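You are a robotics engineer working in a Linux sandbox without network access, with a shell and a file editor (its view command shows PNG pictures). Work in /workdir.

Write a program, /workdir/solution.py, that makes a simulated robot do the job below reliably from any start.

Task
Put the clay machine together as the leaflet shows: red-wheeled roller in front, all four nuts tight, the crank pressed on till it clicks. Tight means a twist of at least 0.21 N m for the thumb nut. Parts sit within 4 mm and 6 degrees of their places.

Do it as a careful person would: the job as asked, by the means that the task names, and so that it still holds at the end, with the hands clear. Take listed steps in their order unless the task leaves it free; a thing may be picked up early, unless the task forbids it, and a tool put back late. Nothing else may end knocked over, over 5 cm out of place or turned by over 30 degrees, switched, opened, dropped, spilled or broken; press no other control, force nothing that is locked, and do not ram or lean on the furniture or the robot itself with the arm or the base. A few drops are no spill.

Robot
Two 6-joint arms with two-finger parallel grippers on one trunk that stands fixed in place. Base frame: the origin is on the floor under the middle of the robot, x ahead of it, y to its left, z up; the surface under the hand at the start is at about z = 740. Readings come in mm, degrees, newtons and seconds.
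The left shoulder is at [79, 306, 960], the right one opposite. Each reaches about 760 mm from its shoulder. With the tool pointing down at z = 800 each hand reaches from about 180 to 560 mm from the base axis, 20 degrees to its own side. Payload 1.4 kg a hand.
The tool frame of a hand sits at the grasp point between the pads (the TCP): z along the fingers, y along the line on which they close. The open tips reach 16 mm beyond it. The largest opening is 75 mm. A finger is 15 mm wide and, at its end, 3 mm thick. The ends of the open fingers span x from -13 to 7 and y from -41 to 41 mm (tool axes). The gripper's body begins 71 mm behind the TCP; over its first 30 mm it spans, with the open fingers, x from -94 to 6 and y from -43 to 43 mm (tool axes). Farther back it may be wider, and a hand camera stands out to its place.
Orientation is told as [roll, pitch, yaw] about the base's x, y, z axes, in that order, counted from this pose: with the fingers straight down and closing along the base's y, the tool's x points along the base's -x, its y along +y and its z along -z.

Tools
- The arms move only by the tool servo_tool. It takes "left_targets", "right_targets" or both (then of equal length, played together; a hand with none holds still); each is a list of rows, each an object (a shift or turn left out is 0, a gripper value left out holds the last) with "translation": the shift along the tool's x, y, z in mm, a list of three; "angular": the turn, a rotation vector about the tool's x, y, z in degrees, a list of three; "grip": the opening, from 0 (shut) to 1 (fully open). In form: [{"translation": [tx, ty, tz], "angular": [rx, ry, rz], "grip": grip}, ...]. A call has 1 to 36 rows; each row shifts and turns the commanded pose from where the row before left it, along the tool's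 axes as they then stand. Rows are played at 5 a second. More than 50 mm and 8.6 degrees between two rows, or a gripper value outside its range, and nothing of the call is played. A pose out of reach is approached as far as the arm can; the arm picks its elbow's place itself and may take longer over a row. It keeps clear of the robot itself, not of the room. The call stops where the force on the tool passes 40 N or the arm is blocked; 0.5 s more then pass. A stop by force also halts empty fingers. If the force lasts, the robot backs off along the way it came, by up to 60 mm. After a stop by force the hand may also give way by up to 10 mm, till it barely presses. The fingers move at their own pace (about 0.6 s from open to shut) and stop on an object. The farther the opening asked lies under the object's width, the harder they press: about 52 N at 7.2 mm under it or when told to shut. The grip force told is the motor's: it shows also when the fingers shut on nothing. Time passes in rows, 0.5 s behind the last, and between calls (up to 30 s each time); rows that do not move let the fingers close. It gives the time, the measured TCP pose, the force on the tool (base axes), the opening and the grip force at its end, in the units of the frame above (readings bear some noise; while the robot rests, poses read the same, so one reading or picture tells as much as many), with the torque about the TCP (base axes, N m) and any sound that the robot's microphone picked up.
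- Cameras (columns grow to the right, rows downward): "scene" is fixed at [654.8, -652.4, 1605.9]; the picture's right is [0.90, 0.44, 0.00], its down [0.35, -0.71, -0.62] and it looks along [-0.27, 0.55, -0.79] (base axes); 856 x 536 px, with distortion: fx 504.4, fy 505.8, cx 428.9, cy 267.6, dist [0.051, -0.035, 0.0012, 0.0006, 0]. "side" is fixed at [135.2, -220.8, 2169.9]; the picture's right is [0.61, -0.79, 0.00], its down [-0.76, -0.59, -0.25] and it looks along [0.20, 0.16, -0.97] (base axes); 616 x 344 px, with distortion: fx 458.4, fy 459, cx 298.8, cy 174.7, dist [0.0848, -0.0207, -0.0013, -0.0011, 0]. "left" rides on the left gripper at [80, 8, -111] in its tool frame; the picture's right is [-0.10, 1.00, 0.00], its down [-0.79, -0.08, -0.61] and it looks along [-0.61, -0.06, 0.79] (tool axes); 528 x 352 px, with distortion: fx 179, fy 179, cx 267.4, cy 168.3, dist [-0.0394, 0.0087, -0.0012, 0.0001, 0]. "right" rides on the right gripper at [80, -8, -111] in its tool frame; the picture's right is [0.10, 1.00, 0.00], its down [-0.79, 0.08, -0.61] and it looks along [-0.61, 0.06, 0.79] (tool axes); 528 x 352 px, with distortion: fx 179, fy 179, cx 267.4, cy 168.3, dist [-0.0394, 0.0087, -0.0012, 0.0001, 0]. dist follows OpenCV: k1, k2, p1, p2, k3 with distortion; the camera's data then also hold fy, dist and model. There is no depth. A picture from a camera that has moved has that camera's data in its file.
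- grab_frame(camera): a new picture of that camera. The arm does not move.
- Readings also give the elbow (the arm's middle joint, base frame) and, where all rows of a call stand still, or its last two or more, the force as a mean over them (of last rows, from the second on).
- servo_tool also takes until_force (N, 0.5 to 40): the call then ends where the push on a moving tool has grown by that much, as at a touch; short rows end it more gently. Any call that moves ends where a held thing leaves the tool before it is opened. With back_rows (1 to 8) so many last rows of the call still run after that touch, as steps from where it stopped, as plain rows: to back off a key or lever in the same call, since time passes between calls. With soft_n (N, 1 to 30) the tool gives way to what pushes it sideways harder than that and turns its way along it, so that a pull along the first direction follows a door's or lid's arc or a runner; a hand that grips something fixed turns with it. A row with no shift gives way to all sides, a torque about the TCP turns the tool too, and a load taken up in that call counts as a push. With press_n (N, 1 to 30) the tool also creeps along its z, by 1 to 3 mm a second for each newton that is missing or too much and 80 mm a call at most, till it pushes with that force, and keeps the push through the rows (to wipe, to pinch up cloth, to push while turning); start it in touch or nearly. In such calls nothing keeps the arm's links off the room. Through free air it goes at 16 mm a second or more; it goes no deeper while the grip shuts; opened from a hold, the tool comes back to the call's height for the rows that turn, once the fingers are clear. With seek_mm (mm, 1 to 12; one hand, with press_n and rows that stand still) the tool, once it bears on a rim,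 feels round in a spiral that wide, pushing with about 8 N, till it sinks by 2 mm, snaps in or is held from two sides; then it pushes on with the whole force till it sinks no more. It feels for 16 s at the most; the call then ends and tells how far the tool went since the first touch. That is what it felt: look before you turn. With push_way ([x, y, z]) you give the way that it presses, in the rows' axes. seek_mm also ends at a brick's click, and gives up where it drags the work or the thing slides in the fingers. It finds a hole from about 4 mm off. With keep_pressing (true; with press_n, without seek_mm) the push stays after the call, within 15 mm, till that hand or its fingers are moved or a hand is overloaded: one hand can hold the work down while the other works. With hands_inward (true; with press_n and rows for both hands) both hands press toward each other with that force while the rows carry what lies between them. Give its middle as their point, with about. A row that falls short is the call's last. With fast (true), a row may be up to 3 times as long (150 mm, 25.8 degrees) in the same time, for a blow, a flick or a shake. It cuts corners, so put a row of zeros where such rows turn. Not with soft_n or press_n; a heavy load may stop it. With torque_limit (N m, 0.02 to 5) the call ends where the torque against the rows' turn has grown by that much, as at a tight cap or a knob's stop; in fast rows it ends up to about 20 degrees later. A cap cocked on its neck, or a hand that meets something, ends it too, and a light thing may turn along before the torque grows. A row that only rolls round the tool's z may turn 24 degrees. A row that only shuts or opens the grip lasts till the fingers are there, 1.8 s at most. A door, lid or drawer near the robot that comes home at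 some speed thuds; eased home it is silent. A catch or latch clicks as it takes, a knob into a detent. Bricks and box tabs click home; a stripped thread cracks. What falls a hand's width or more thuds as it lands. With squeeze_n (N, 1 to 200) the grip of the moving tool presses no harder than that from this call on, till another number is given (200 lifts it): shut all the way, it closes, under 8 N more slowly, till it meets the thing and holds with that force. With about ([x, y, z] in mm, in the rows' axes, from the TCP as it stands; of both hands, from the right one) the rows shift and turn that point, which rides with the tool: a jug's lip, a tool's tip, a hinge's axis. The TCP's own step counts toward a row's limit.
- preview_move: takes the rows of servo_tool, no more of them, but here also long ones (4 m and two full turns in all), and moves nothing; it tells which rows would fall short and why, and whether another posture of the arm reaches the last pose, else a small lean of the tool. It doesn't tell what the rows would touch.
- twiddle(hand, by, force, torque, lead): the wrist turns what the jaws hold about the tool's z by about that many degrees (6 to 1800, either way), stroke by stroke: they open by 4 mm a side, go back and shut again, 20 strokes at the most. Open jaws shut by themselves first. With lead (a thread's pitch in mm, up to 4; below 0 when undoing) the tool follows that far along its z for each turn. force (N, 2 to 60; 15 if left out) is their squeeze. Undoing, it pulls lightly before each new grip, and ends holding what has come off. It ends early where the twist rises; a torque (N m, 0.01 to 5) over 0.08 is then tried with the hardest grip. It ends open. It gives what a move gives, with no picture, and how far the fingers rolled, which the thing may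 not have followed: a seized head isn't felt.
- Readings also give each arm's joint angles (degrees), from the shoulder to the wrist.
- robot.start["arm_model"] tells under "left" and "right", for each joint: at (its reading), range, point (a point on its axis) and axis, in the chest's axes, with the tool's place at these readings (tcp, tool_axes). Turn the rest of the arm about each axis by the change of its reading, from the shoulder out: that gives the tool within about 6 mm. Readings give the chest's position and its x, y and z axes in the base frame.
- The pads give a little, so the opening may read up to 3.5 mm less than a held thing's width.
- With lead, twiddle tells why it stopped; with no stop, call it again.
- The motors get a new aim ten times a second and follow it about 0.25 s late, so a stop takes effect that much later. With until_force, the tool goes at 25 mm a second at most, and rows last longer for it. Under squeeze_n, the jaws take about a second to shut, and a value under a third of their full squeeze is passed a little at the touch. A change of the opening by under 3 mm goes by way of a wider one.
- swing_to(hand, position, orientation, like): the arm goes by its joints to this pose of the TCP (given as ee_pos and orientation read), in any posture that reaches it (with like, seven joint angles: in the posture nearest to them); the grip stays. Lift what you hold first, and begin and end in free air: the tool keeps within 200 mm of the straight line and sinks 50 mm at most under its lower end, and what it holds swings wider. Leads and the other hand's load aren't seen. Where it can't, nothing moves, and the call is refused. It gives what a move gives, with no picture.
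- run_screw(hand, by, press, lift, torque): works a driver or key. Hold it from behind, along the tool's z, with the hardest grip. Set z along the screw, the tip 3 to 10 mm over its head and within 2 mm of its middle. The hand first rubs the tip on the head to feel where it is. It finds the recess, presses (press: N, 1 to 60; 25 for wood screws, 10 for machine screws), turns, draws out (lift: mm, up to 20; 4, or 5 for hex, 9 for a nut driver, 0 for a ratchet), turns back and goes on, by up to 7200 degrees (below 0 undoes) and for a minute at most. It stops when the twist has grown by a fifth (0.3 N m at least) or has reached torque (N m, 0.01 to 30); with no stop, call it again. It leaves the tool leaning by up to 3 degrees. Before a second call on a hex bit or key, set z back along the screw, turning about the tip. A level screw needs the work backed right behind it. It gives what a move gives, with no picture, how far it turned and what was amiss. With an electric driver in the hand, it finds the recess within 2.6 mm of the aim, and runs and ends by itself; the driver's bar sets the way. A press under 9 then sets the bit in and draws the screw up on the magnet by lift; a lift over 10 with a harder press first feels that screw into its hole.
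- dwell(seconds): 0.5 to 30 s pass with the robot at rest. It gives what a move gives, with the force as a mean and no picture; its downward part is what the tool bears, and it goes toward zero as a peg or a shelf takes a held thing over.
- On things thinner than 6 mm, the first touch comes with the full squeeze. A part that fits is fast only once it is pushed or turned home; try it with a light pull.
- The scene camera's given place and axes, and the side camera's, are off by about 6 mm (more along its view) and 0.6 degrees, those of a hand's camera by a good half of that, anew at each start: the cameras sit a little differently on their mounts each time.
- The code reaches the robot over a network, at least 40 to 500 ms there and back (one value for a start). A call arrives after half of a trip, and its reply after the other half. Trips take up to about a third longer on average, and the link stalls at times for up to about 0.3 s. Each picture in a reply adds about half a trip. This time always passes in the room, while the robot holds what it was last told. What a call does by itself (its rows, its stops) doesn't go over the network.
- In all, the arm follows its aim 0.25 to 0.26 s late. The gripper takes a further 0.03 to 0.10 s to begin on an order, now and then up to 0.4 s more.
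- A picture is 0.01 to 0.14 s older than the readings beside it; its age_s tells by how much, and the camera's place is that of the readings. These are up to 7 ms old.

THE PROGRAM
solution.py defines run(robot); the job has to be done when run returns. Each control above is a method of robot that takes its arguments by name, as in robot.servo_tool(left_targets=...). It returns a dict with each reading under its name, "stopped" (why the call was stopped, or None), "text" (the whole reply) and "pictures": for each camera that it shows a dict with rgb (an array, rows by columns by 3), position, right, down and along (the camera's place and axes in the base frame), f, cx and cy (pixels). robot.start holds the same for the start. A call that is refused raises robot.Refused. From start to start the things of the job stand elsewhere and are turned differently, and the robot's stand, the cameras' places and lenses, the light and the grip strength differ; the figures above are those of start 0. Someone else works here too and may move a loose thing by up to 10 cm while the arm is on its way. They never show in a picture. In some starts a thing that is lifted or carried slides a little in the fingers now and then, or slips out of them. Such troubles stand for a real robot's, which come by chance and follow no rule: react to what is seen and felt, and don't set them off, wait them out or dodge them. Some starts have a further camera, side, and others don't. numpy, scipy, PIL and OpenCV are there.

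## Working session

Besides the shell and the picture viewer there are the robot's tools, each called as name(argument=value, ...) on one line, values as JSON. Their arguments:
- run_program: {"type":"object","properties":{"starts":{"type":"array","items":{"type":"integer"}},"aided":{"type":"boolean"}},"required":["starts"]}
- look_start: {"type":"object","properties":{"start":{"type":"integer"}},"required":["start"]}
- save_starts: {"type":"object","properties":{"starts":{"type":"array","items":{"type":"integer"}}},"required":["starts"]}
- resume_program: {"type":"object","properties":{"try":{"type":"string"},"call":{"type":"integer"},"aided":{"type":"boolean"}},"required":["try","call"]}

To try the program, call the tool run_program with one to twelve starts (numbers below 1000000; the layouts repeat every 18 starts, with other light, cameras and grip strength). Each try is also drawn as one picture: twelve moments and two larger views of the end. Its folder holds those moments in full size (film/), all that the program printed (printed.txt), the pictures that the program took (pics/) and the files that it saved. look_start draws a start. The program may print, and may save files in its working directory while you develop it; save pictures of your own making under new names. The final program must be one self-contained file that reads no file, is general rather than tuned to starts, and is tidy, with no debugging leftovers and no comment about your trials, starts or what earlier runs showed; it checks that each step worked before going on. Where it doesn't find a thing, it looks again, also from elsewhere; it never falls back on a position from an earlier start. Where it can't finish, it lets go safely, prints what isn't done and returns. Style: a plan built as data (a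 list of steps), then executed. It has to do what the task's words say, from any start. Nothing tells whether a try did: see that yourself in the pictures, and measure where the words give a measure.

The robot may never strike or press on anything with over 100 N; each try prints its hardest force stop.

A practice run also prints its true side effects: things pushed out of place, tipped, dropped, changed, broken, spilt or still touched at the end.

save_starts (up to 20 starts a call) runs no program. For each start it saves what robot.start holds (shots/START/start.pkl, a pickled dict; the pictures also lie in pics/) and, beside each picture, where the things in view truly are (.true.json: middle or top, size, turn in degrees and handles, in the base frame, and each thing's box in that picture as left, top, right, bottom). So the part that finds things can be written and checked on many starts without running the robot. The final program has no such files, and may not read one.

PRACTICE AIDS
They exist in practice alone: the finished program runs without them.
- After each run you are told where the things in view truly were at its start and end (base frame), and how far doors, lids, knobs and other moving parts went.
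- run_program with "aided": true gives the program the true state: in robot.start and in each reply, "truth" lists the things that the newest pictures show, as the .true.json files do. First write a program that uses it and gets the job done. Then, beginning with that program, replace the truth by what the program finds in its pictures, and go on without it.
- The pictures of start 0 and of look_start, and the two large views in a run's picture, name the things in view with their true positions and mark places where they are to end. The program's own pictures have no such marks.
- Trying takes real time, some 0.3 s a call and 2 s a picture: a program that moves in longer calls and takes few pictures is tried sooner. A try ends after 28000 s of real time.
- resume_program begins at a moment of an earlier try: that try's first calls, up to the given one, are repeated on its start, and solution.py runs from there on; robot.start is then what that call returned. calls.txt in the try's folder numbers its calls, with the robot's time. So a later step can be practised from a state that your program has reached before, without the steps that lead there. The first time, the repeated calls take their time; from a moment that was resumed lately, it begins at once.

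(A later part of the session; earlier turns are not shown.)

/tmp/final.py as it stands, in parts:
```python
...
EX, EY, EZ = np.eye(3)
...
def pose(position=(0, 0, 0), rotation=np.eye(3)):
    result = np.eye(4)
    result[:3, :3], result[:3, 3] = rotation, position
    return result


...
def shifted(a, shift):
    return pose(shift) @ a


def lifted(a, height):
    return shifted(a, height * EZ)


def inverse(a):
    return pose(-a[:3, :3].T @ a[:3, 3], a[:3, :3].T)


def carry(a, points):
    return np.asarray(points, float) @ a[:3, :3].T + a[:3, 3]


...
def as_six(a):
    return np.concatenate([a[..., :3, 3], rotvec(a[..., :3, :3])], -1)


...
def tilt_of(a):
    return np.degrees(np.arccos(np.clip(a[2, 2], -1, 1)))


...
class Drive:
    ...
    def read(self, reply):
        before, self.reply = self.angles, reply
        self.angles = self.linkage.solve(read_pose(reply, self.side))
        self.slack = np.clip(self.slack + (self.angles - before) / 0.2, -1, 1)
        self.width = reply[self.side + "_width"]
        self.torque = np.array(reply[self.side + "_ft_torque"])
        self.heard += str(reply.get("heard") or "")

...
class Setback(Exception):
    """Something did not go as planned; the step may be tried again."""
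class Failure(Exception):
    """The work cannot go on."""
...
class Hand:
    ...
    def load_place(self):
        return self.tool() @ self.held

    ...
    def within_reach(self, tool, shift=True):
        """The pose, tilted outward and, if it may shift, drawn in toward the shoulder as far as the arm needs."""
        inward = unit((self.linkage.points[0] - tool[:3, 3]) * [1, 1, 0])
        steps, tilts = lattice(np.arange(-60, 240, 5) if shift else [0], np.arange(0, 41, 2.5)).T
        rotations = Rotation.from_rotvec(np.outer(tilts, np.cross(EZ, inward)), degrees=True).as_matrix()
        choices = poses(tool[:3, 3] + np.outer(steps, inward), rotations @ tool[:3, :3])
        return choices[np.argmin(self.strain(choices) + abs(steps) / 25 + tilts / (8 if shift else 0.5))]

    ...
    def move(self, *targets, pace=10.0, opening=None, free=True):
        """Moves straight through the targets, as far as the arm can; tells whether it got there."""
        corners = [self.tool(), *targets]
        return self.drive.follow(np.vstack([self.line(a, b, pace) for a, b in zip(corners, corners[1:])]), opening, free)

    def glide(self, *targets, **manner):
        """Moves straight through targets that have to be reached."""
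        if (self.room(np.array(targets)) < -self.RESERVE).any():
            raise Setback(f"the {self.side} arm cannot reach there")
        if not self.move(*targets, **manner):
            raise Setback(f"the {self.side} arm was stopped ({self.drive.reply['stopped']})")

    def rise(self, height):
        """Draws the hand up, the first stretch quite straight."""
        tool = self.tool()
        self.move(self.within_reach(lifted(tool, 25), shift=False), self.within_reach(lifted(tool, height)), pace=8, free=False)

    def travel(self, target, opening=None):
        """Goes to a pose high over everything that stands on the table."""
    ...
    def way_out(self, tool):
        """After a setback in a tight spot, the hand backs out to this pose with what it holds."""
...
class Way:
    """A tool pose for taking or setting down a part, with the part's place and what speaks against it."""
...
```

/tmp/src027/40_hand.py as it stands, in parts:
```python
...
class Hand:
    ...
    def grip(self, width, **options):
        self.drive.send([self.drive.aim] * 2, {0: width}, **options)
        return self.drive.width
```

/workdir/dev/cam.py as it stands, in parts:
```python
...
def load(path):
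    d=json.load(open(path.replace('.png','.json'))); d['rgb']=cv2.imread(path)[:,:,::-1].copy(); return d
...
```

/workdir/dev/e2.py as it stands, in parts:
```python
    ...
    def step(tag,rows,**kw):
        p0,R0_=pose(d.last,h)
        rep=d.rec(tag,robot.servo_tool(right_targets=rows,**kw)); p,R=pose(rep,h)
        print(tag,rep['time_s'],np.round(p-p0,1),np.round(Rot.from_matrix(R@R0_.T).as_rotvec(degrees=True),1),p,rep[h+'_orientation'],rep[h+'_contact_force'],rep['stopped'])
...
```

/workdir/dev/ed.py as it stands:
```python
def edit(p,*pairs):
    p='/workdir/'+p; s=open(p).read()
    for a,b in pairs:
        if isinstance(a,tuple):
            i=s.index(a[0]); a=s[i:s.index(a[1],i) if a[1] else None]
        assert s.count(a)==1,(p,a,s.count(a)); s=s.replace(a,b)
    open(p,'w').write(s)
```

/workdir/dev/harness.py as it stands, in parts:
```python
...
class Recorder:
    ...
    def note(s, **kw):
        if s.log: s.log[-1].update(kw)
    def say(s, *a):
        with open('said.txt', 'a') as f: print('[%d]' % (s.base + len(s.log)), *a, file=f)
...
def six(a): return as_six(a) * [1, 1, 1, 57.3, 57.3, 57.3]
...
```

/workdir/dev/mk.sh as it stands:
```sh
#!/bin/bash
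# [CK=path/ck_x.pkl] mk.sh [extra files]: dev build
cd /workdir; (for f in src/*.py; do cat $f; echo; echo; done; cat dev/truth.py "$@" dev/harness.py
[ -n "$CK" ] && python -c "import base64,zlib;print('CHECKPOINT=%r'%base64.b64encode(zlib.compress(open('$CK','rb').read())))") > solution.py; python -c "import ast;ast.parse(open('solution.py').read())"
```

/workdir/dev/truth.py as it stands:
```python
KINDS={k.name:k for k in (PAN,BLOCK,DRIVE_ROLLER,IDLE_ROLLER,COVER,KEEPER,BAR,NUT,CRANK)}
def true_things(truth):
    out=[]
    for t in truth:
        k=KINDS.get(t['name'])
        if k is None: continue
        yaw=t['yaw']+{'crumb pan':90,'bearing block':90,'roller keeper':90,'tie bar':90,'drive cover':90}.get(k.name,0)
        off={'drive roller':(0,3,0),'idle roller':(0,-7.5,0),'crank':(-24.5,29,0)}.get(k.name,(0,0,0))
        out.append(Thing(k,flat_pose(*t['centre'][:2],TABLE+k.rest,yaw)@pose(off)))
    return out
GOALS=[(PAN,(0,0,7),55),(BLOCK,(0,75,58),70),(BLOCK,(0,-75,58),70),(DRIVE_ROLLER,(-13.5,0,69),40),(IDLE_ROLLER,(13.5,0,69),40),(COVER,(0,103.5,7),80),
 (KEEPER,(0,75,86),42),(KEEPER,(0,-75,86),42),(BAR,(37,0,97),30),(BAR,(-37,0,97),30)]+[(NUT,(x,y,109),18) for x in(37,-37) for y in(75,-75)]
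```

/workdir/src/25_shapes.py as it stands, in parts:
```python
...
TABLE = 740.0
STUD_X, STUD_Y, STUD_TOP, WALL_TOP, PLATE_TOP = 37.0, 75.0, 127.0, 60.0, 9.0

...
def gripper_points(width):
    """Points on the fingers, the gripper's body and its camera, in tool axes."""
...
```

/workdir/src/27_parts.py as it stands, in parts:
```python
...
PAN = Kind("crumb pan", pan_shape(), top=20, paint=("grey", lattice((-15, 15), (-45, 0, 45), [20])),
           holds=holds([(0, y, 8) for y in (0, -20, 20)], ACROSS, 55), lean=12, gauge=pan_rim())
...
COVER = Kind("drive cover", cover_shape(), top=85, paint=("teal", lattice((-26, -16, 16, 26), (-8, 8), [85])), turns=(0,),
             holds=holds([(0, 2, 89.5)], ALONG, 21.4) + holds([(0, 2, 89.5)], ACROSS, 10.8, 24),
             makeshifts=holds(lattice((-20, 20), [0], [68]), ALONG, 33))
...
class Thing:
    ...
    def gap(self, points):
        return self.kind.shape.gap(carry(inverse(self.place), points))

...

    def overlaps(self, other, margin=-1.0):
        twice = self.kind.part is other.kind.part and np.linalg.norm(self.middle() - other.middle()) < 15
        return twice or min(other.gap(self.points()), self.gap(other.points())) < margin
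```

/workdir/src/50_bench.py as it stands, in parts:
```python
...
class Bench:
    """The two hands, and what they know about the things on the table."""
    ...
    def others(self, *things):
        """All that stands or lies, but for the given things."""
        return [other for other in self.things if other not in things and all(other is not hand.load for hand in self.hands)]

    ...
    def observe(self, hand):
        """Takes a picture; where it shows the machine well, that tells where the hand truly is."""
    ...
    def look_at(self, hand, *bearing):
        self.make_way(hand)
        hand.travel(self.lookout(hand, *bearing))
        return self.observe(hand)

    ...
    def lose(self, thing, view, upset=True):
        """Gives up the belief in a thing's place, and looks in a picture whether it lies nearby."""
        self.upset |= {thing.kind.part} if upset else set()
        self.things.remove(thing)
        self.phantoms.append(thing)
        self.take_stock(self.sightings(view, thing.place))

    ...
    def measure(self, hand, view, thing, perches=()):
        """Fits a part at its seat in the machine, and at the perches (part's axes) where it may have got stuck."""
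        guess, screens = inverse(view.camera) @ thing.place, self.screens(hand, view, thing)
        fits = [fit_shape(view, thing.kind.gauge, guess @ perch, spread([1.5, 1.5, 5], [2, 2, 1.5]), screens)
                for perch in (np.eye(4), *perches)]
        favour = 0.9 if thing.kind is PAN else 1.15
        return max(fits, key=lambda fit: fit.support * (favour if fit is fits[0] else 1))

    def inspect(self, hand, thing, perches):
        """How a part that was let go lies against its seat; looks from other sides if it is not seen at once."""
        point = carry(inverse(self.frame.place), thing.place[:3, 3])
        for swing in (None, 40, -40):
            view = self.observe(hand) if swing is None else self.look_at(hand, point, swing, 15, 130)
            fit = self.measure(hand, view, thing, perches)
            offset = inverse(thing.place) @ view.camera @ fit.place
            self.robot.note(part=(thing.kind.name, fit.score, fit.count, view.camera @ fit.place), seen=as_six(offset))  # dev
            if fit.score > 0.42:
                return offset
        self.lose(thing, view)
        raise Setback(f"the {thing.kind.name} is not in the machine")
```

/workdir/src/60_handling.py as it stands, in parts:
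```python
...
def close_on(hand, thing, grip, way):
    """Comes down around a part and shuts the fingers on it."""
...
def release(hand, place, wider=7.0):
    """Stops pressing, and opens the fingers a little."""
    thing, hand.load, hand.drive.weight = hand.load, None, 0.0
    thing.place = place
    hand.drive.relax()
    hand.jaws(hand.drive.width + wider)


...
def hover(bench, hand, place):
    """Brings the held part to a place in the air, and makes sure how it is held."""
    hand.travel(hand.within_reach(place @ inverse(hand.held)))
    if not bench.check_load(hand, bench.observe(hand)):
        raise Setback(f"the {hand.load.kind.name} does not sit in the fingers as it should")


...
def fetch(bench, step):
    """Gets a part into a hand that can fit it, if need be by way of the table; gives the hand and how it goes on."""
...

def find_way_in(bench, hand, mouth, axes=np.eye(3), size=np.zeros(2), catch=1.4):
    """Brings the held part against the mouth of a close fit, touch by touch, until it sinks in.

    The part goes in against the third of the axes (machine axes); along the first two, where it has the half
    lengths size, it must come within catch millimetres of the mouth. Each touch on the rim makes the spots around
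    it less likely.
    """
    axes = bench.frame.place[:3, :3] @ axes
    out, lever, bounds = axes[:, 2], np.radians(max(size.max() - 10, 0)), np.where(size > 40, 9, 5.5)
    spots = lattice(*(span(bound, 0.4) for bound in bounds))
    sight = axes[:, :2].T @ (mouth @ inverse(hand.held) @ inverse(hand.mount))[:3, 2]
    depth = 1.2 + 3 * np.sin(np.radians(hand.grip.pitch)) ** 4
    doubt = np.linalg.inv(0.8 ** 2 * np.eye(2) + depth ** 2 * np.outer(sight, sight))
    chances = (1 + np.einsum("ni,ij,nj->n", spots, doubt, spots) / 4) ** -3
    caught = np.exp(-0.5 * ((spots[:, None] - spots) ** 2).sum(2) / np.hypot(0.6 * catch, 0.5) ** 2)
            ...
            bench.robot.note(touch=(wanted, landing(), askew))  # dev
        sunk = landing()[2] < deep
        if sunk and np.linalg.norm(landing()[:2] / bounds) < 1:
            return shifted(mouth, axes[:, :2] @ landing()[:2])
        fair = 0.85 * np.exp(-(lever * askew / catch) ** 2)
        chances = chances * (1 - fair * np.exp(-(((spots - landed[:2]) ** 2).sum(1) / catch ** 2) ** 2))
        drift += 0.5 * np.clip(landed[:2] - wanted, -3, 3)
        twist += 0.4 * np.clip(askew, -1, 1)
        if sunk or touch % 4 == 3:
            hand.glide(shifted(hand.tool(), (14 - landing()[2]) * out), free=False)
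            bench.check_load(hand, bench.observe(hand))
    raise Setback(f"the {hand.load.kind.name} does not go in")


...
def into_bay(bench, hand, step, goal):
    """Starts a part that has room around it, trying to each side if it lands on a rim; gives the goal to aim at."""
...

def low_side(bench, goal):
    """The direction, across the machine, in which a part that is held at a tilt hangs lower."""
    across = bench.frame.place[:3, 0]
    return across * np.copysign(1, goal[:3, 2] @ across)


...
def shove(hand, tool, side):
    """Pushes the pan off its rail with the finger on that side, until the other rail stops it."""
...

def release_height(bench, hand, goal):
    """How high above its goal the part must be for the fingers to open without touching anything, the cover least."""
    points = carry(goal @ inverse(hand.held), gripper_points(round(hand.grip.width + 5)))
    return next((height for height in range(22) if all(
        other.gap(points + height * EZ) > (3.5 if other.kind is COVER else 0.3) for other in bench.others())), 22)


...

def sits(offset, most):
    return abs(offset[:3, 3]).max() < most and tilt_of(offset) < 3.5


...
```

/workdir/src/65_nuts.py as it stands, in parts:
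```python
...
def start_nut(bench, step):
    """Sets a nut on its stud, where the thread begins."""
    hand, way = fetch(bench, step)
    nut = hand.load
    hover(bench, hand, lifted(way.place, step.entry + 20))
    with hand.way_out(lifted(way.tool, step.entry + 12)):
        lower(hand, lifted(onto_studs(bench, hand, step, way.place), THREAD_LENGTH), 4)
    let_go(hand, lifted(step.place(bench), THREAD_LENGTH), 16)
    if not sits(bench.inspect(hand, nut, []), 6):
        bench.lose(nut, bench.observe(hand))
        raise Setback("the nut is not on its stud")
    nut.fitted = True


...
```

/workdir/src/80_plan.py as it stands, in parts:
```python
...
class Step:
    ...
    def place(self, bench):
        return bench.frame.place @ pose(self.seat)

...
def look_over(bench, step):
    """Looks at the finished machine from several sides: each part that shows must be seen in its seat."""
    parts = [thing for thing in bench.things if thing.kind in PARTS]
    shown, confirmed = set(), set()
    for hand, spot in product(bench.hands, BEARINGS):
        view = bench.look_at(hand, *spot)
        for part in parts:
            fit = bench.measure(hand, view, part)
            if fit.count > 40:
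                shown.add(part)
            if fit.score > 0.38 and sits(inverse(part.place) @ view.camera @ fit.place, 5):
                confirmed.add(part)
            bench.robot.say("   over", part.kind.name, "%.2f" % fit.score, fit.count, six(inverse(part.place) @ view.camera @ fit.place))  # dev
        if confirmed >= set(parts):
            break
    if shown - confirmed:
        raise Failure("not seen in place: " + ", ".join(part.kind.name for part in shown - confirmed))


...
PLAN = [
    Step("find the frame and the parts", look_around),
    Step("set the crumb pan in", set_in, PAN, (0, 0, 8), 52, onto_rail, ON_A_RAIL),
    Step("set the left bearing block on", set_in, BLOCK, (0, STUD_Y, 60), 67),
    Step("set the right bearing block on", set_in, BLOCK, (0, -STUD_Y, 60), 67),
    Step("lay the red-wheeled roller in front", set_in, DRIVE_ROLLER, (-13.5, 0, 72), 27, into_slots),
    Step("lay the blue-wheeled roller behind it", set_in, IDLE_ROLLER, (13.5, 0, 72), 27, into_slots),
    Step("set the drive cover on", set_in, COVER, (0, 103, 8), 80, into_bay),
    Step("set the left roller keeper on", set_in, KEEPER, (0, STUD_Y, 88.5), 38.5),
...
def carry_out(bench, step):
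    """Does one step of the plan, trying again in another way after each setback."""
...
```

```bash
cd /workdir
cat > /tmp/e1.py <<'E'
exec(open('/workdir/dev/ed.py').read())
edit('src/60_handling.py',
("size=np.zeros(2), catch=1.4):", "size=np.zeros(2), catch=1.4, blind=4):"),
("""    it less likely.
""", """    it less likely, and after so many blind touches the hand looks how it holds the part.
"""),
("if sunk or touch % 4 == 3:", "if sunk or (touch + 1) % blind == 0:"),
("def low_side(bench, goal):", '''def within_rim(bench, hand, step, goal):
    """Stands the cover on the rim of its bay to feel how high that is, then finds the spot where it stands lower."""
    outward = bench.frame.place[:3, 1]
    aside = shifted(into_bay(bench, hand, step, shifted(goal, 3 * outward)), 7 * outward) @ inverse(hand.held)
    hand.glide(lifted(aside, RIM_HEIGHT + 10), lifted(aside, RIM_HEIGHT - 11), pace=5, free=False)
    mouth = lifted(goal, (hand.load_place() - goal)[2, 3] + 1.3)
    bench.robot.say("   rim", six(inverse(goal) @ hand.load_place()))  # dev
    hand.glide(lifted(hand.tool(), 8), pace=5, free=False)
    return lifted(find_way_in(bench, hand, mouth, catch=2, blind=2), -1.3 - RIM_HEIGHT)


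def low_side(bench, goal):'''),
(("def release_height(", "def sits("), '''def release_height(bench, hand, goal, most):
    """How high above its goal the part must be for the fingers to open without touching anything, the cover least."""
    points = carry(goal @ inverse(hand.held), gripper_points(round(hand.grip.width + 5)))
    return next((height for height in range(most) if all(
        other.gap(points + height * EZ) > (3.5 if other.kind is COVER else 0.3) for other in bench.others())), most)


def jiggle(hand, tool):
    """Draws the hand to and fro about a pose, so that a part slips off an edge on which it has caught."""
    hand.move(*(shifted(tool, 3.5 * side) for side in (EX, -EX, EY, -EY)), tool, pace=4, free=False)


def lower(hand, goal, press, on_studs=False):
    """Slides the held part down to its goal in stages, easing off where it binds; aims press mm below it."""
    stalls = 0
    while (left := (hand.load_place() - goal)[2, 3]) > 1.5:
        caught = on_studs and left > 4
        if stalls >= (7 if caught else 3):
            break
        if caught and stalls % 2:
            jiggle(hand, lifted(goal, left - 6) @ inverse(hand.held))
        else:
            heights = [left + 5] * bool(stalls) + [max(left - 18, -press)]
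            hand.glide(*(lifted(goal, height) @ inverse(hand.held) for height in heights), pace=5, free=False)
        stalls = stalls + 1 if left - (hand.load_place() - goal)[2, 3] < min(5, left / 2) else 0
        hand.robot.note(seat=(goal[2, 3] - TABLE, as_six(inverse(goal) @ hand.load_place())))  # dev
        hand.robot.say("   lower", stalls, six(inverse(goal) @ hand.load_place())) if stalls and caught else None  # dev


def press_down(hand, kind, way, height):
    """Works a part that sticks at a height on its studs loose, and pushes it down with the shut fingertips."""
    tool = lifted(way.tool, kind.top - hand.grip.spot[2])
    hand.travel(hand.within_reach(lifted(tool, height + 15)), opening=4)
    hand.move(lifted(tool, height - 4), pace=4, free=False)
    jiggle(hand, lifted(tool, height - 6))
    hand.move(lifted(tool, -3), pace=3, free=False)
    hand.rise(70)


'''),
(("def sits(", None), '''def put_in(bench, step, hand, way):
    """Brings the held part down to its seat and lets go of it; gives the perches on which it may have stuck."""
    kind, goal, on_studs = hand.load.kind, way.tool @ inverse(hand.grip.tool), step.start is onto_studs
    hover(bench, hand, lifted(goal, step.entry + 20))
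    with hand.way_out(lifted(way.tool, step.entry + 12)):
        goal = step.start(bench, hand, step, goal)
        height = release_height(bench, hand, goal, 14 if on_studs else 22)
        bench.robot.say("   height", height)  # dev
        lower(hand, lifted(goal, height), 1 if height else 4, on_studs)
    heights = np.arange(8, (hand.load_place() - way.place)[2, 3] + 8, 8)
    release(hand, way.place, 10 if kind is PAN else 7)
    if kind is PAN:
        shove(hand, way.tool, low_side(bench, goal))
    hand.rise(70)
    return step.perches or [pose((0, 0, height)) for height in heights]


def take_out(hand, thing, way, offset, height):
    """Lifts a part that lies off its seat out again, if the fingers get hold of it."""
    shift = way.place[:3, :3] @ offset[:3, 3] + (3 if thing.kind is PAN else 0) * EZ
    again = Way(0, shifted(way.tool, shift), way.place @ offset, hand.grip.width + 10)
    hand.travel(hand.within_reach(lifted(again.tool, 30)), opening=again.opening)
    with suppress(Setback):
        close_on(hand, thing, hand.grip, again)
    hand.move(lifted(way.tool, height), free=False)


def set_in(bench, step):
    """Sets a part in its seat and sees that it lies right; if not, it lifts it out and starts over."""
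    hand, way = fetch(bench, step)
    thing, perches = hand.load, ()
    for attempt in range(5):
        if hand.load is not None:
            perches = put_in(bench, step, hand, way)
        offset = bench.inspect(hand, thing, perches)
        if step.start is onto_studs and not thing.sits(offset, 3) and offset[2, 3] < step.entry - 6:
            press_down(hand, thing.kind, way, offset[2, 3])
            offset = bench.inspect(hand, thing, perches)
        if thing.sits(offset, 4):
            thing.fitted = True
            return
        if attempt < 4:
            take_out(hand, thing, way, offset, step.entry + 12)
    raise Failure(f"the {thing.kind.name} does not settle in its place")
'''))
edit('src/27_parts.py',
("    def overlaps(self", '''    def sits(self, offset, most):
        """Whether an offset from its seat is small enough; lengthwise, the walls keep the pan near enough."""
        return (abs(offset[:3, 3]) < most + 3 * (self.kind is PAN) * EY).all() and tilt_of(offset) < 3.5

    def overlaps(self'''))
edit('src/25_shapes.py', ("STUD_X, STUD_Y, STUD_TOP, WALL_TOP, PLATE_TOP = 37.0, 75.0, 127.0, 60.0, 9.0", "STUD_X, STUD_Y, STUD_TOP, WALL_TOP, PLATE_TOP, RIM_HEIGHT = 37.0, 75.0, 127.0, 60.0, 9.0, 6.5"))
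edit('src/65_nuts.py', ("if not sits(bench.inspect(hand, nut, []), 6):", "if not nut.sits(bench.inspect(hand, nut, []), 6):"))
edit('src/80_plan.py', ("and sits(inverse(part.place)", "and part.sits(inverse(part.place)"), ("(0, 103, 8), 80, into_bay)", "(0, 102, 8), 80, within_rim)"))
edit('src/50_bench.py', (("    def inspect(self", None), '''    def inspect(self, hand, thing, perches):
        """How a part that was let go lies against its seat; looks from other sides unless it is seen there at once."""
        point, offsets = carry(inverse(self.frame.place), thing.place[:3, 3]), []
        for swing in (None, 40, -40):
            view = self.observe(hand) if swing is None else self.look_at(hand, point, swing, 15, 130)
            fit = self.measure(hand, view, thing, perches)
            offset = inverse(thing.place) @ view.camera @ fit.place
            self.robot.note(part=(thing.kind.name, fit.score, fit.count, view.camera @ fit.place), seen=as_six(offset))  # dev
            self.robot.say("   seen", "%.2f" % fit.score, fit.count, six(offset))  # dev
            offsets += [offset] if fit.score > 0.42 else []
            if offsets and thing.sits(offsets[0], 4):
                break
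        if not offsets:
            self.lose(thing, view)
            raise Setback(f"the {thing.kind.name} is not in the machine")
        return sorted(offsets, key=lambda offset: thing.sits(offset, 4))[(len(offsets) - 1) // 2]
'''))
E
python /tmp/e1.py; grep -n "sits(" src/*.py; python dev/final.py /tmp/fin.py; grep -n "checkpoint [5-9] " runs/033_start407/said.txt runs/033_start397/said.txt runs/033_start404/said.txt; cat dev/drop.py | head -30; grep -l restore dev/*.py
```

```text
src/27_parts.py:120:    def sits(self, offset, most):
src/50_bench.py:301:            if offsets and thing.sits(offsets[0], 4):
src/50_bench.py:306:        return sorted(offsets, key=lambda offset: thing.sits(offset, 4))[(len(offsets) - 1) // 2]
src/60_handling.py:367:        if step.start is onto_studs and not thing.sits(offset, 3) and offset[2, 3] < step.entry - 6:
src/60_handling.py:370:        if thing.sits(offset, 4):
src/65_nuts.py:16:    if not nut.sits(bench.inspect(hand, nut, []), 6):
src/80_plan.py:37:            if fit.score > 0.38 and part.sits(inverse(part.place) @ view.camera @ fit.place, 5):
once only: ['run', '__post_init__']
unused in crowded {'hand'}
dev words: []
2420 lines; longest 130 ; over 125: 17
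runs/033_start407/said.txt:10:[126] checkpoint 5 call 126
runs/033_start407/said.txt:12:[146] checkpoint 6 call 146
runs/033_start407/said.txt:14:[168] checkpoint 7 call 168
runs/033_start397/said.txt:12:[164] checkpoint 5 call 164
runs/033_start397/said.txt:14:[182] checkpoint 6 call 182
runs/033_start397/said.txt:16:[207] checkpoint 7 call 207
runs/033_start397/said.txt:18:[253] checkpoint 8 call 253
runs/033_start397/said.txt:21:[322] checkpoint 9 call 322
runs/033_start404/said.txt:12:[172] checkpoint 5 call 172
runs/033_start404/said.txt:14:[190] checkpoint 6 call 190
runs/033_start404/said.txt:17:[235] checkpoint 7 call 235
runs/033_start404/said.txt:19:[255] checkpoint 8 call 255
runs/033_start404/said.txt:25:[321] checkpoint 9 call 321
# dev: drop parts on purpose, then right them
def truth_near(robot, name, point):
    for r in robot.log[::-1]:
        T = [t for t in r.get('truth', []) if t['name'] == name]
        if T and r['call'] == 'grab_frame':
            t = min(T, key=lambda t: np.linalg.norm(np.array(t['centre'][:2]) - point[:2]))
            return 'TRUE c%s yaw %s tilt %s z%s' % (t['centre'], t['yaw'], t['tilt'], t['foot_top_z'])
_examine = Bench.examine
def _ex(self, thing):
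    try: _examine(self, thing)
    finally: self.robot.say('   ->', thing.kind.name, thing.middle().round(), '%.0f' % yaw_of(thing.place), truth_near(self.robot, thing.kind.part.name, thing.middle()))
Bench.examine = _ex
def run(robot):
    bench = Bench(robot); bench.survey()
    seed = int(abs(robot.start['right_ee_pos'][1]) * 10 + robot.start['left_ee_pos'][0] * 1000); rng = np.random.default_rng(seed)
    kinds = [BLOCK, KEEPER, BAR, NUT, COVER, CRANK]; kinds = [kinds[i] for i in rng.permutation(6)][:NDROP]
    for kind in kinds:
        step = next(s for s in PLAN if s.kind is kind); bench.failed_trips, bench.phantoms = [], []
        try:
            free_hands(bench); bench.search([kind])
            trip = bench.trip = min((plan_trip(bench, t, kind.holds, lambda h, g: 0) for t in bench.things if t.kind is kind), key=lambda t: t.cost)
            trip.spot = None; take(bench, trip); hand, thing = trip.hand, trip.thing
            others = bench.others(); spots = free_spots(thing, others, bench.ground); best = []
            for k in rng.permutation(len(spots))[:150]:
                axis = {BLOCK: EX, KEEPER: EX, BAR: EY, CRANK: EY}.get(kind, [EX, EY][rng.integers(2)])
                tilt = rng.uniform(*TILT) * rng.choice([-1, 1]); P = lifted(spots[k], rng.uniform(*HIGH)) @ pose(kind.shape.middle) @ pose(rotation=turn(axis, tilt)) @ pose(-kind.shape.middle)
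                T = P @ inverse(hand.held)
                if hand.strain(T) < 3 and clearance(carry(T, np.vstack([gripper_points(60), WRIST])), others) > 15:
                    best.append((min(o.kind.shape.gap(carry(inverse(o.place), spots[k] [None, :3, 3] + 5 * EZ), 120) for o in others), len(best), T, tilt, P))
            _, _, T, tilt, P = max(best)
dev/d3.py
dev/harness.py
dev/lg.py
dev/pan2.py
dev/rp.py
dev/sv.py
dev/x2.py
dev/x3.py
dev/x4.py
dev/x5.py
```

```bash
cd /workdir; cat > dev/e9.py <<'E'
_find = find_way_in
def find_way_in(bench, hand, mouth, *a, **k):
    s = 1 if int(bench.robot.start['left_ee_pos'][0] * 10) % 2 else -1
    if hand.load.kind is COVER:
        return _find(bench, hand, shifted(mouth, 3 * s * EX), *a, **k)
    return shifted(_find(bench, hand, mouth, *a, **k), np.array([3 * s, 1, 0]))
def run(robot):
    bench = Bench(robot)
    for i in (0, 2, 6, 7):
        carry_out(bench, PLAN[i])
    hand = bench.trip.hand
E
dev/mk.sh dev/e9.py
```

```text
(no output)
```

run_program(starts=[397,407], aided=true)

```text
start 397: the program ran to its end; ended at 336 s after 135 calls; force stops 0; side effects: none; picture: runs/035_start397/film.png
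truly, at the start (base frame, mm): crumb pan middle [364.0, -328.0, 750.0], turned 112.0 degrees; bearing block middle [689.0, 193.0, 754.0], turned -169.0 degrees; roller keeper middle [490.0, 79.0, 752.0], turned 174.0 degrees; tie bar middle [496.0, -351.0, 746.0], turned 66.0 degrees; bearing block middle [534.0, 264.0, 754.0], turned 111.0 degrees; roller keeper middle [655.0, 60.0, 752.0], turned -89.0 degrees; tie bar middle [641.0, -265.0, 746.0], turned 24.0 degrees; drive roller middle [368.0, -111.0, 760.0], turned -14.0 degrees; idle roller middle [429.0, -115.0, 760.0], turned -14.0 degrees; drive cover middle [429.0, 224.0, 791.0], turned -138.0 degrees; crank middle [664.0, -400.0, 750.0], turned 12.0 degrees; thumb nut middle [345.0, 132.0, 748.0], turned -99.0 degrees; thumb nut middle [442.0, 61.0, 748.0], turned -84.0 degrees; thumb nut middle [566.0, 190.0, 748.0], turned -116.0 degrees; thumb nut middle [555.0, 107.0, 748.0], turned -100.0 degrees; roller rest middle [399.0, -115.0, 747.0], turned -104.0 degrees
truly, at the end (base frame, mm): crumb pan middle [364.0, -328.0, 750.0], turned 112.0 degrees; bearing block middle [689.0, 193.0, 754.0], turned -169.0 degrees; roller keeper middle [560.0, -35.0, 828.0], turned 90.0 degrees; tie bar middle [496.0, -351.0, 746.0], turned 66.0 degrees; bearing block middle [560.0, -35.0, 814.0], turned 90.0 degrees; roller keeper middle [655.0, 60.0, 752.0], turned -89.0 degrees; tie bar middle [641.0, -265.0, 746.0], turned 24.0 degrees; drive roller middle [368.0, -111.0, 760.0], turned -14.0 degrees; idle roller middle [429.0, -115.0, 760.0], turned -14.0 degrees; drive cover middle [559.0, -8.0, 799.0], turned -90.0 degrees; crank middle [664.0, -400.0, 750.0], turned 12.0 degrees; thumb nut middle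 [345.0, 132.0, 748.0], turned -99.0 degrees; thumb nut middle [442.0, 61.0, 748.0], turned -84.0 degrees; thumb nut middle [566.0, 190.0, 748.0], turned -116.0 degrees; thumb nut middle [555.0, 107.0, 748.0], turned -100.0 degrees; roller rest middle [399.0, -115.0, 747.0], turned -104.0 degrees

start 407: the program ran to its end; ended at 265 s after 104 calls; force stops 0; side effects: none; picture: runs/035_start407/film.png
truly, at the start (base frame, mm): crumb pan middle [315.0, -83.0, 750.0], turned -116.0 degrees; bearing block middle [433.0, 353.0, 754.0], turned -95.0 degrees; roller keeper middle [623.0, 226.0, 752.0], turned -20.0 degrees; tie bar middle [483.0, -285.0, 746.0], turned -61.0 degrees; bearing block middle [550.0, 437.0, 754.0], turned 73.0 degrees; roller keeper middle [312.0, 495.0, 752.0], turned 168.0 degrees; tie bar middle [585.0, 8.0, 746.0], turned 84.0 degrees; drive roller middle [306.0, 117.0, 760.0], turned 9.0 degrees; idle roller middle [363.0, 137.0, 760.0], turned 9.0 degrees; drive cover middle [417.0, 492.0, 791.0], turned 13.0 degrees; crank middle [464.0, -20.0, 750.0], turned -6.0 degrees; thumb nut middle [318.0, 391.0, 748.0], turned 38.0 degrees; thumb nut middle [322.0, 307.0, 748.0], turned -77.0 degrees; thumb nut middle [638.0, 414.0, 748.0], turned -110.0 degrees; thumb nut middle [526.0, 373.0, 748.0], turned -76.0 degrees; roller rest middle [335.0, 126.0, 747.0], turned -81.0 degrees
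truly, at the end (base frame, mm): crumb pan middle [315.0, -83.0, 750.0], turned -116.0 degrees; bearing block middle [511.0, 215.0, 814.0], turned -91.0 degrees; roller keeper middle [623.0, 226.0, 752.0], turned -20.0 degrees; tie bar middle [483.0, -285.0, 746.0], turned -61.0 degrees; bearing block middle [550.0, 437.0, 754.0], turned 73.0 degrees; roller keeper middle [511.0, 215.0, 828.0], turned 90.0 degrees; tie bar middle [585.0, 8.0, 746.0], turned 84.0 degrees; drive roller middle [306.0, 117.0, 760.0], turned 9.0 degrees; idle roller middle [363.0, 137.0, 760.0], turned 9.0 degrees; drive cover middle [511.0, 244.0, 799.0], turned -89.0 degrees; crank middle [464.0, -20.0, 750.0], turned -6.0 degrees; thumb nut middle [318.0, 391.0, 748.0], turned 38.0 degrees; thumb nut middle [322.0, 307.0, 748.0], turned -77.0 degrees; thumb nut middle [638.0, 414.0, 748.0], turned -110.0 degrees; thumb nut middle [526.0, 373.0, 748.0], turned -76.0 degrees; roller rest middle [335.0, 126.0, 747.0], turned -81.0 degrees
```

```bash
cd /workdir; cat runs/035*/said.txt | cut -c1-200; cat > /tmp/t7.py <<'E'
exec(open('/workdir/dev/lg.py').read())
for n in sorted(glob.glob('/workdir/runs/'+sys.argv[1])):
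  d,st,L=load(os.path.basename(n)); print(n)
  for r in L:
    if not r['tag'].startswith('set '): continue
    name=r['tag'][4:]
    k=[(t['centre'],t['yaw'],t['tilt']) for t in r.get('truth',[]) if t['name']==name and t['centre'][2]>795]
    s=''
    if 'touch' in r: s='touch %s %s %.1f'%(r['touch'][0].round(1),r['touch'][1].round(1),r['touch'][2])
    if 'seat' in r: s='seat %s'%(r['seat'][1]*[1,1,1,57,57,57]).round(1)
    if 'load' in r: s='load %.2f %d %s %s'%(r['load'][1],r['load'][2],(r['load'][4]*[1,1,1,57,57,57]).round(1),r['load'][5])
    if 'seen' in r: s='seen %.2f %s'%(r['part'][1],(r['seen']*[1,1,1,57,57,57]).round(1))
    if s: print(r['n'],name[-6:],k,s,r.get('stopped') or '')
E
python /tmp/t7.py '035*'
```

```text
[38] set the left bearing block on bearing block left cost 4.1 az 0 pitch 7.5 [0. 0. 4.] [420.97 105.65 740.     0.     0.    60.  ]
[56] set the left bearing block on bearing block right cost 0.7 az 0 pitch 37.5 [0. 0. 4.] None
[71]    height 0
[73]    lower 1 [ 3.58 -1.61 49.68 -0.22 -1.17 -0.31]
[74]    lower 2 [ 3.79 -0.67 50.68 -0.06 -1.08 -0.17]
[75]    lower 3 [ 4.13 -0.61 48.3  -0.07 -1.34 -0.04]
[83]    seen 0.71 122 [-0.16 -0.06  0.45 -0.08 -0.26 -0.29]
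[83] set the drive cover on drive cover left cost 3.3 az 0 pitch 37.5 [ 0.   2.  89.5] None
[98]    rim [ 3.97  9.22  5.08  0.1  -0.69 -0.63]
[105]    height 0
[109]    seen 0.63 165 [ 0.28 -0.94 -0.35 -0.63 -0.22 -0.18]
[109] set the left roller keeper on roller keeper right cost 0.8 az 0 pitch 37.5 [0. 0. 0.] None
[125]    height 14
[135]    seen 0.75 129 [-0.57 -0.26  0.74 -0.72 -0.26 -0.18]
[38] set the left bearing block on bearing block left cost 0.0 az 0 pitch 22.5 [0. 0. 4.] None
[52]    height 0
[54]    lower 1 [-2.   -0.66 49.3  -0.02 -0.15 -0.3 ]
[62]    seen 0.79 153 [ 0.42  0.49  0.76 -0.26  0.18 -0.71]
[62] set the drive cover on drive cover left cost 0.1 az 0 pitch 22.5 [ 0.   2.  89.5] None
[76]    rim [-0.36  9.55  6.03  0.04 -0.08 -0.56]
[78]    height 0
[82]    seen 0.69 202 [ 1.1   1.37 -0.65 -0.23  0.07  0.77]
[82] set the left roller keeper on roller keeper left cost 0.1 az 0 pitch 15.0 [0. 0. 0.] None
[94]    height 14
[96]    lower 1 [-2.84 -0.62  8.27 -0.04  0.03  0.16]
[97]    lower 2 [-3.23 -0.87  7.82 -0.12  0.45  0.11]
[98]    lower 3 [-3.19 -1.15  7.62 -0.12  0.46 -0.05]
[104]    seen 0.69 130 [-0.57  0.69  2.85  0.98  0.98 -0.35]
/workdir/runs/035_start397
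70  block [([559.0, -35.0, 905.0], 91.0, 0)] load 0.63 75 [ 0.  -0.1 -0.4 -0.   0.3  0.1] False 
71  block [([560.0, -35.0, 871.0], 90.0, 0)] touch [0. 0.] [ 0.3  0.5 -8.9] 0.3 
72  block [([559.0, -34.0, 865.0], 90.0, 1)] seat [ 2.7 -1.1 50.5 -0.5 -0.9 -0.2] 
73  block [([560.0, -34.0, 865.0], 90.0, 1)] seat [ 3.6 -1.6 49.7 -0.2 -1.2 -0.3] 
74  block [([560.0, -34.0, 865.0], 90.0, 1)] seat [ 3.8 -0.7 50.7 -0.1 -1.1 -0.2] 
75  block [([560.0, -34.0, 863.0], 90.0, 2)] seat [ 4.1 -0.6 48.3 -0.1 -1.3 -0. ] 
76  block [([559.0, -34.0, 855.0], 90.0, 1)] seat [ 3.  -1.1 41.7 -0.3 -0.7 -0.1] 
77  block [([559.0, -35.0, 840.0], 90.0, 1)] seat [ 3.1 -1.  26.5 -0.2 -0.7 -0.2] 
78  block [([559.0, -35.0, 825.0], 90.0, 1)] seat [ 3.2 -1.  11.6 -0.1 -0.7 -0.2] 
79  block [([559.0, -34.0, 815.0], 90.0, 1)] seat [ 3.2 -1.2  0.7 -0.2 -0.6 -0.2] 
83  block [([560.0, -35.0, 814.0], 90.0, 0)] seen 0.71 [-0.2 -0.1  0.5 -0.1 -0.3 -0.3] 
96  cover [([565.0, -16.0, 915.0], -90.0, 7)] load 0.60 203 [-0.2 -0.2 -0.5  0.1 -0.  -0.3] False 
97  cover [([555.0, -6.0, 856.0], -90.0, 1)] touch [0 0] [-3.6 -0.8 -7.8] 0.0 
100  cover [([556.0, -8.0, 806.0], -89.0, 0)] touch [0. 0.] [ 2.2  0.2 -1.5] 0.2 
101  cover [([551.0, -8.0, 806.0], -90.0, 1)] touch [-0.8  0. ] [-2.7  0.4 -2.3] -0.2 
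102  cover [([553.0, -8.0, 805.0], -90.0, 3)] touch [-0.8  0. ] [ 3.3 -0.3 -4.1] -0.2 
104  cover [([552.0, -7.0, 813.0], -90.0, 4)] load 0.61 214 [-8.2  0.5  0.3  0.4  4.  -0.5] True 
105  cover [([559.0, -8.0, 800.0], -90.0, 0)] touch [0. 0.] [ 3.8 -0.2 -7.6] -0.0 
109  cover [([559.0, -8.0, 799.0], -90.0, 0)] seen 0.63 [ 0.3 -0.9 -0.4 -0.6 -0.2 -0.2] 
123 keeper [([562.0, -33.0, 882.0], 90.0, 1)] load 0.79 82 [-0.4 -0.1 -1.1 -0.1  0.1 -0.1] False 
124 keeper [([568.0, -30.0, 869.0], 91.0, 2)] touch [0. 0.] [6.3 4.2 3.1] 0.4 
125 keeper [([561.0, -34.0, 860.0], 90.0, 1)] touch [0. 0.] [-0.6  0.4 -5.6] 0.3 
126 keeper [([559.0, -35.0, 850.0], 90.0, 1)] seat [ 1.7 -0.8  8.5  0.1 -0.7 -0. ] 
127 keeper [([559.0, -35.0, 843.0], 90.0, 1)] seat [ 1.9 -0.9  2.2  0.  -0.4 -0.1] 
128 keeper [([559.0, -35.0, 843.0], 90.0, 1)] seat [ 1.9 -1.2  2.2  0.  -0.4 -0.1] 
129 keeper [([559.0, -34.0, 844.0], 90.0, 1)] seat [ 1.7 -1.   2.4  0.  -0.4 -0.1] 
130 keeper [([559.0, -34.0, 846.0], 90.0, 1)] seat [ 2.  -0.8  4.5 -0.  -0.4 -0.1] 
131 keeper [([559.0, -35.0, 840.0], 90.0, 1)] seat [ 1.4 -0.9 -1.1  0.2 -0.4 -0.3] 
135 keeper [([560.0, -35.0, 828.0], 90.0, 0)] seen 0.75 [-0.6 -0.3  0.7 -0.7 -0.3 -0.2] 
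/workdir/runs/035_start407
51  block [([509.0, 215.0, 902.0], -90.0, 0)] load 0.66 111 [ 0.  -0.1 -0.1 -0.1 -0.4 -0. ] False 
52  block [([511.0, 215.0, 872.0], -90.0, 0)] touch [0. 0.] [ 1.3  0.8 -8.3] 0.0 
53  block [([511.0, 215.0, 864.0], -91.0, 0)] seat [-1.9 -0.5 50.2  0.  -0.1 -0.4] 
54  block [([511.0, 215.0, 864.0], -91.0, 0)] seat [-2.  -0.7 49.3 -0.  -0.2 -0.3] 
55  block [([511.0, 215.0, 856.0], -91.0, 1)] seat [-2.7 -0.6 42.9 -0.   0.5 -0.3] 
56  block [([511.0, 215.0, 839.0], -90.0, 1)] seat [-3.  -0.7 26.  -0.1  0.4 -0. ] 
57  block [([510.0, 215.0, 823.0], -91.0, 1)] seat [-3.2 -0.6  9.4 -0.   0.6 -0.2] 
58  block [([510.0, 215.0, 815.0], -91.0, 1)] seat [-2.8 -0.6  0.9  0.   0.7 -0.2] 
62  block [([511.0, 215.0, 814.0], -91.0, 0)] seen 0.79 [ 0.4  0.5  0.8 -0.3  0.2 -0.7] 
74  cover [([508.0, 243.0, 897.0], -90.0, 1)] load 0.63 185 [-0.6  1.   0.3  0.7  0.3 -0.1] False 
75  cover [([509.0, 244.0, 865.0], -90.0, 1)] touch [0 0] [ 0.7 -1.8  1.2] 0.0 
78  cover [([510.0, 244.0, 800.0], -89.0, 0)] touch [0. 0.] [-0.7  1.4 -7.8] 0.4 
82  cover [([511.0, 244.0, 799.0], -89.0, 0)] seen 0.69 [ 1.1  1.4 -0.6 -0.2  0.1  0.8] 
93 keeper [([510.0, 216.0, 889.0], 90.0, 0)] load 0.74 92 [-0.2 -0.   0.4  0.1 -0.3  0.1] False 
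94 keeper [([511.0, 216.0, 858.0], 90.0, 0)] touch [0. 0.] [ 1.4  1.4 -7.7] 0.2 
95 keeper [([511.0, 216.0, 851.0], 90.0, 0)] seat [-2.8 -0.4  8.3  0.1  0.   0.2] 
96 keeper [([511.0, 216.0, 851.0], 90.0, 0)] seat [-2.8 -0.6  8.3 -0.   0.   0.2] 
97 keeper [([511.0, 216.0, 850.0], 90.0, 1)] seat [-3.2 -0.9  7.8 -0.1  0.5  0.1] 
98 keeper [([511.0, 216.0, 850.0], 90.0, 1)] seat [-3.2 -1.2  7.6 -0.1  0.5 -0.1] 
99 keeper [([511.0, 215.0, 843.0], 90.0, 1)] seat [-2.8 -1.4  2.1 -0.3  0.6  0. ] 
100 keeper [([511.0, 215.0, 842.0], 90.0, 1)] seat [-3.3 -1.5  0.5 -0.3  0.6  0. ] 
104 keeper [([511.0, 215.0, 828.0], 90.0, 0)] seen 0.69 [-0.6  0.7  2.8  1.   1.  -0.4] 
```

```bash
cd /workdir; cat > /tmp/e1.py <<'E'
exec(open('/workdir/dev/ed.py').read())
edit('src/60_handling.py',
("""            jiggle(hand, lifted(goal, left - 6)""", """            goal = shifted(goal, (hand.load_place() - goal)[:3, 3] * (0.7, 0.7, 0))
            jiggle(hand, lifted(goal, left - 6)"""))
E
python /tmp/e1.py; dev/mk.sh; cp -r src /tmp/src_036; df -h /workdir | tail -1; du -sh runs; time python dev/mock.py 8 2>&1 | tail -5
```

```text
/dev/vda        252G  2.9G   79G   4% /
1.4G	runs
The clay machine is put together.
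8 calls 685 rows 6680 t28 {('set drive cover', 'frame'): 0}
real	0m28.928s
user	0m30.480s
sys	0m0.054s
```

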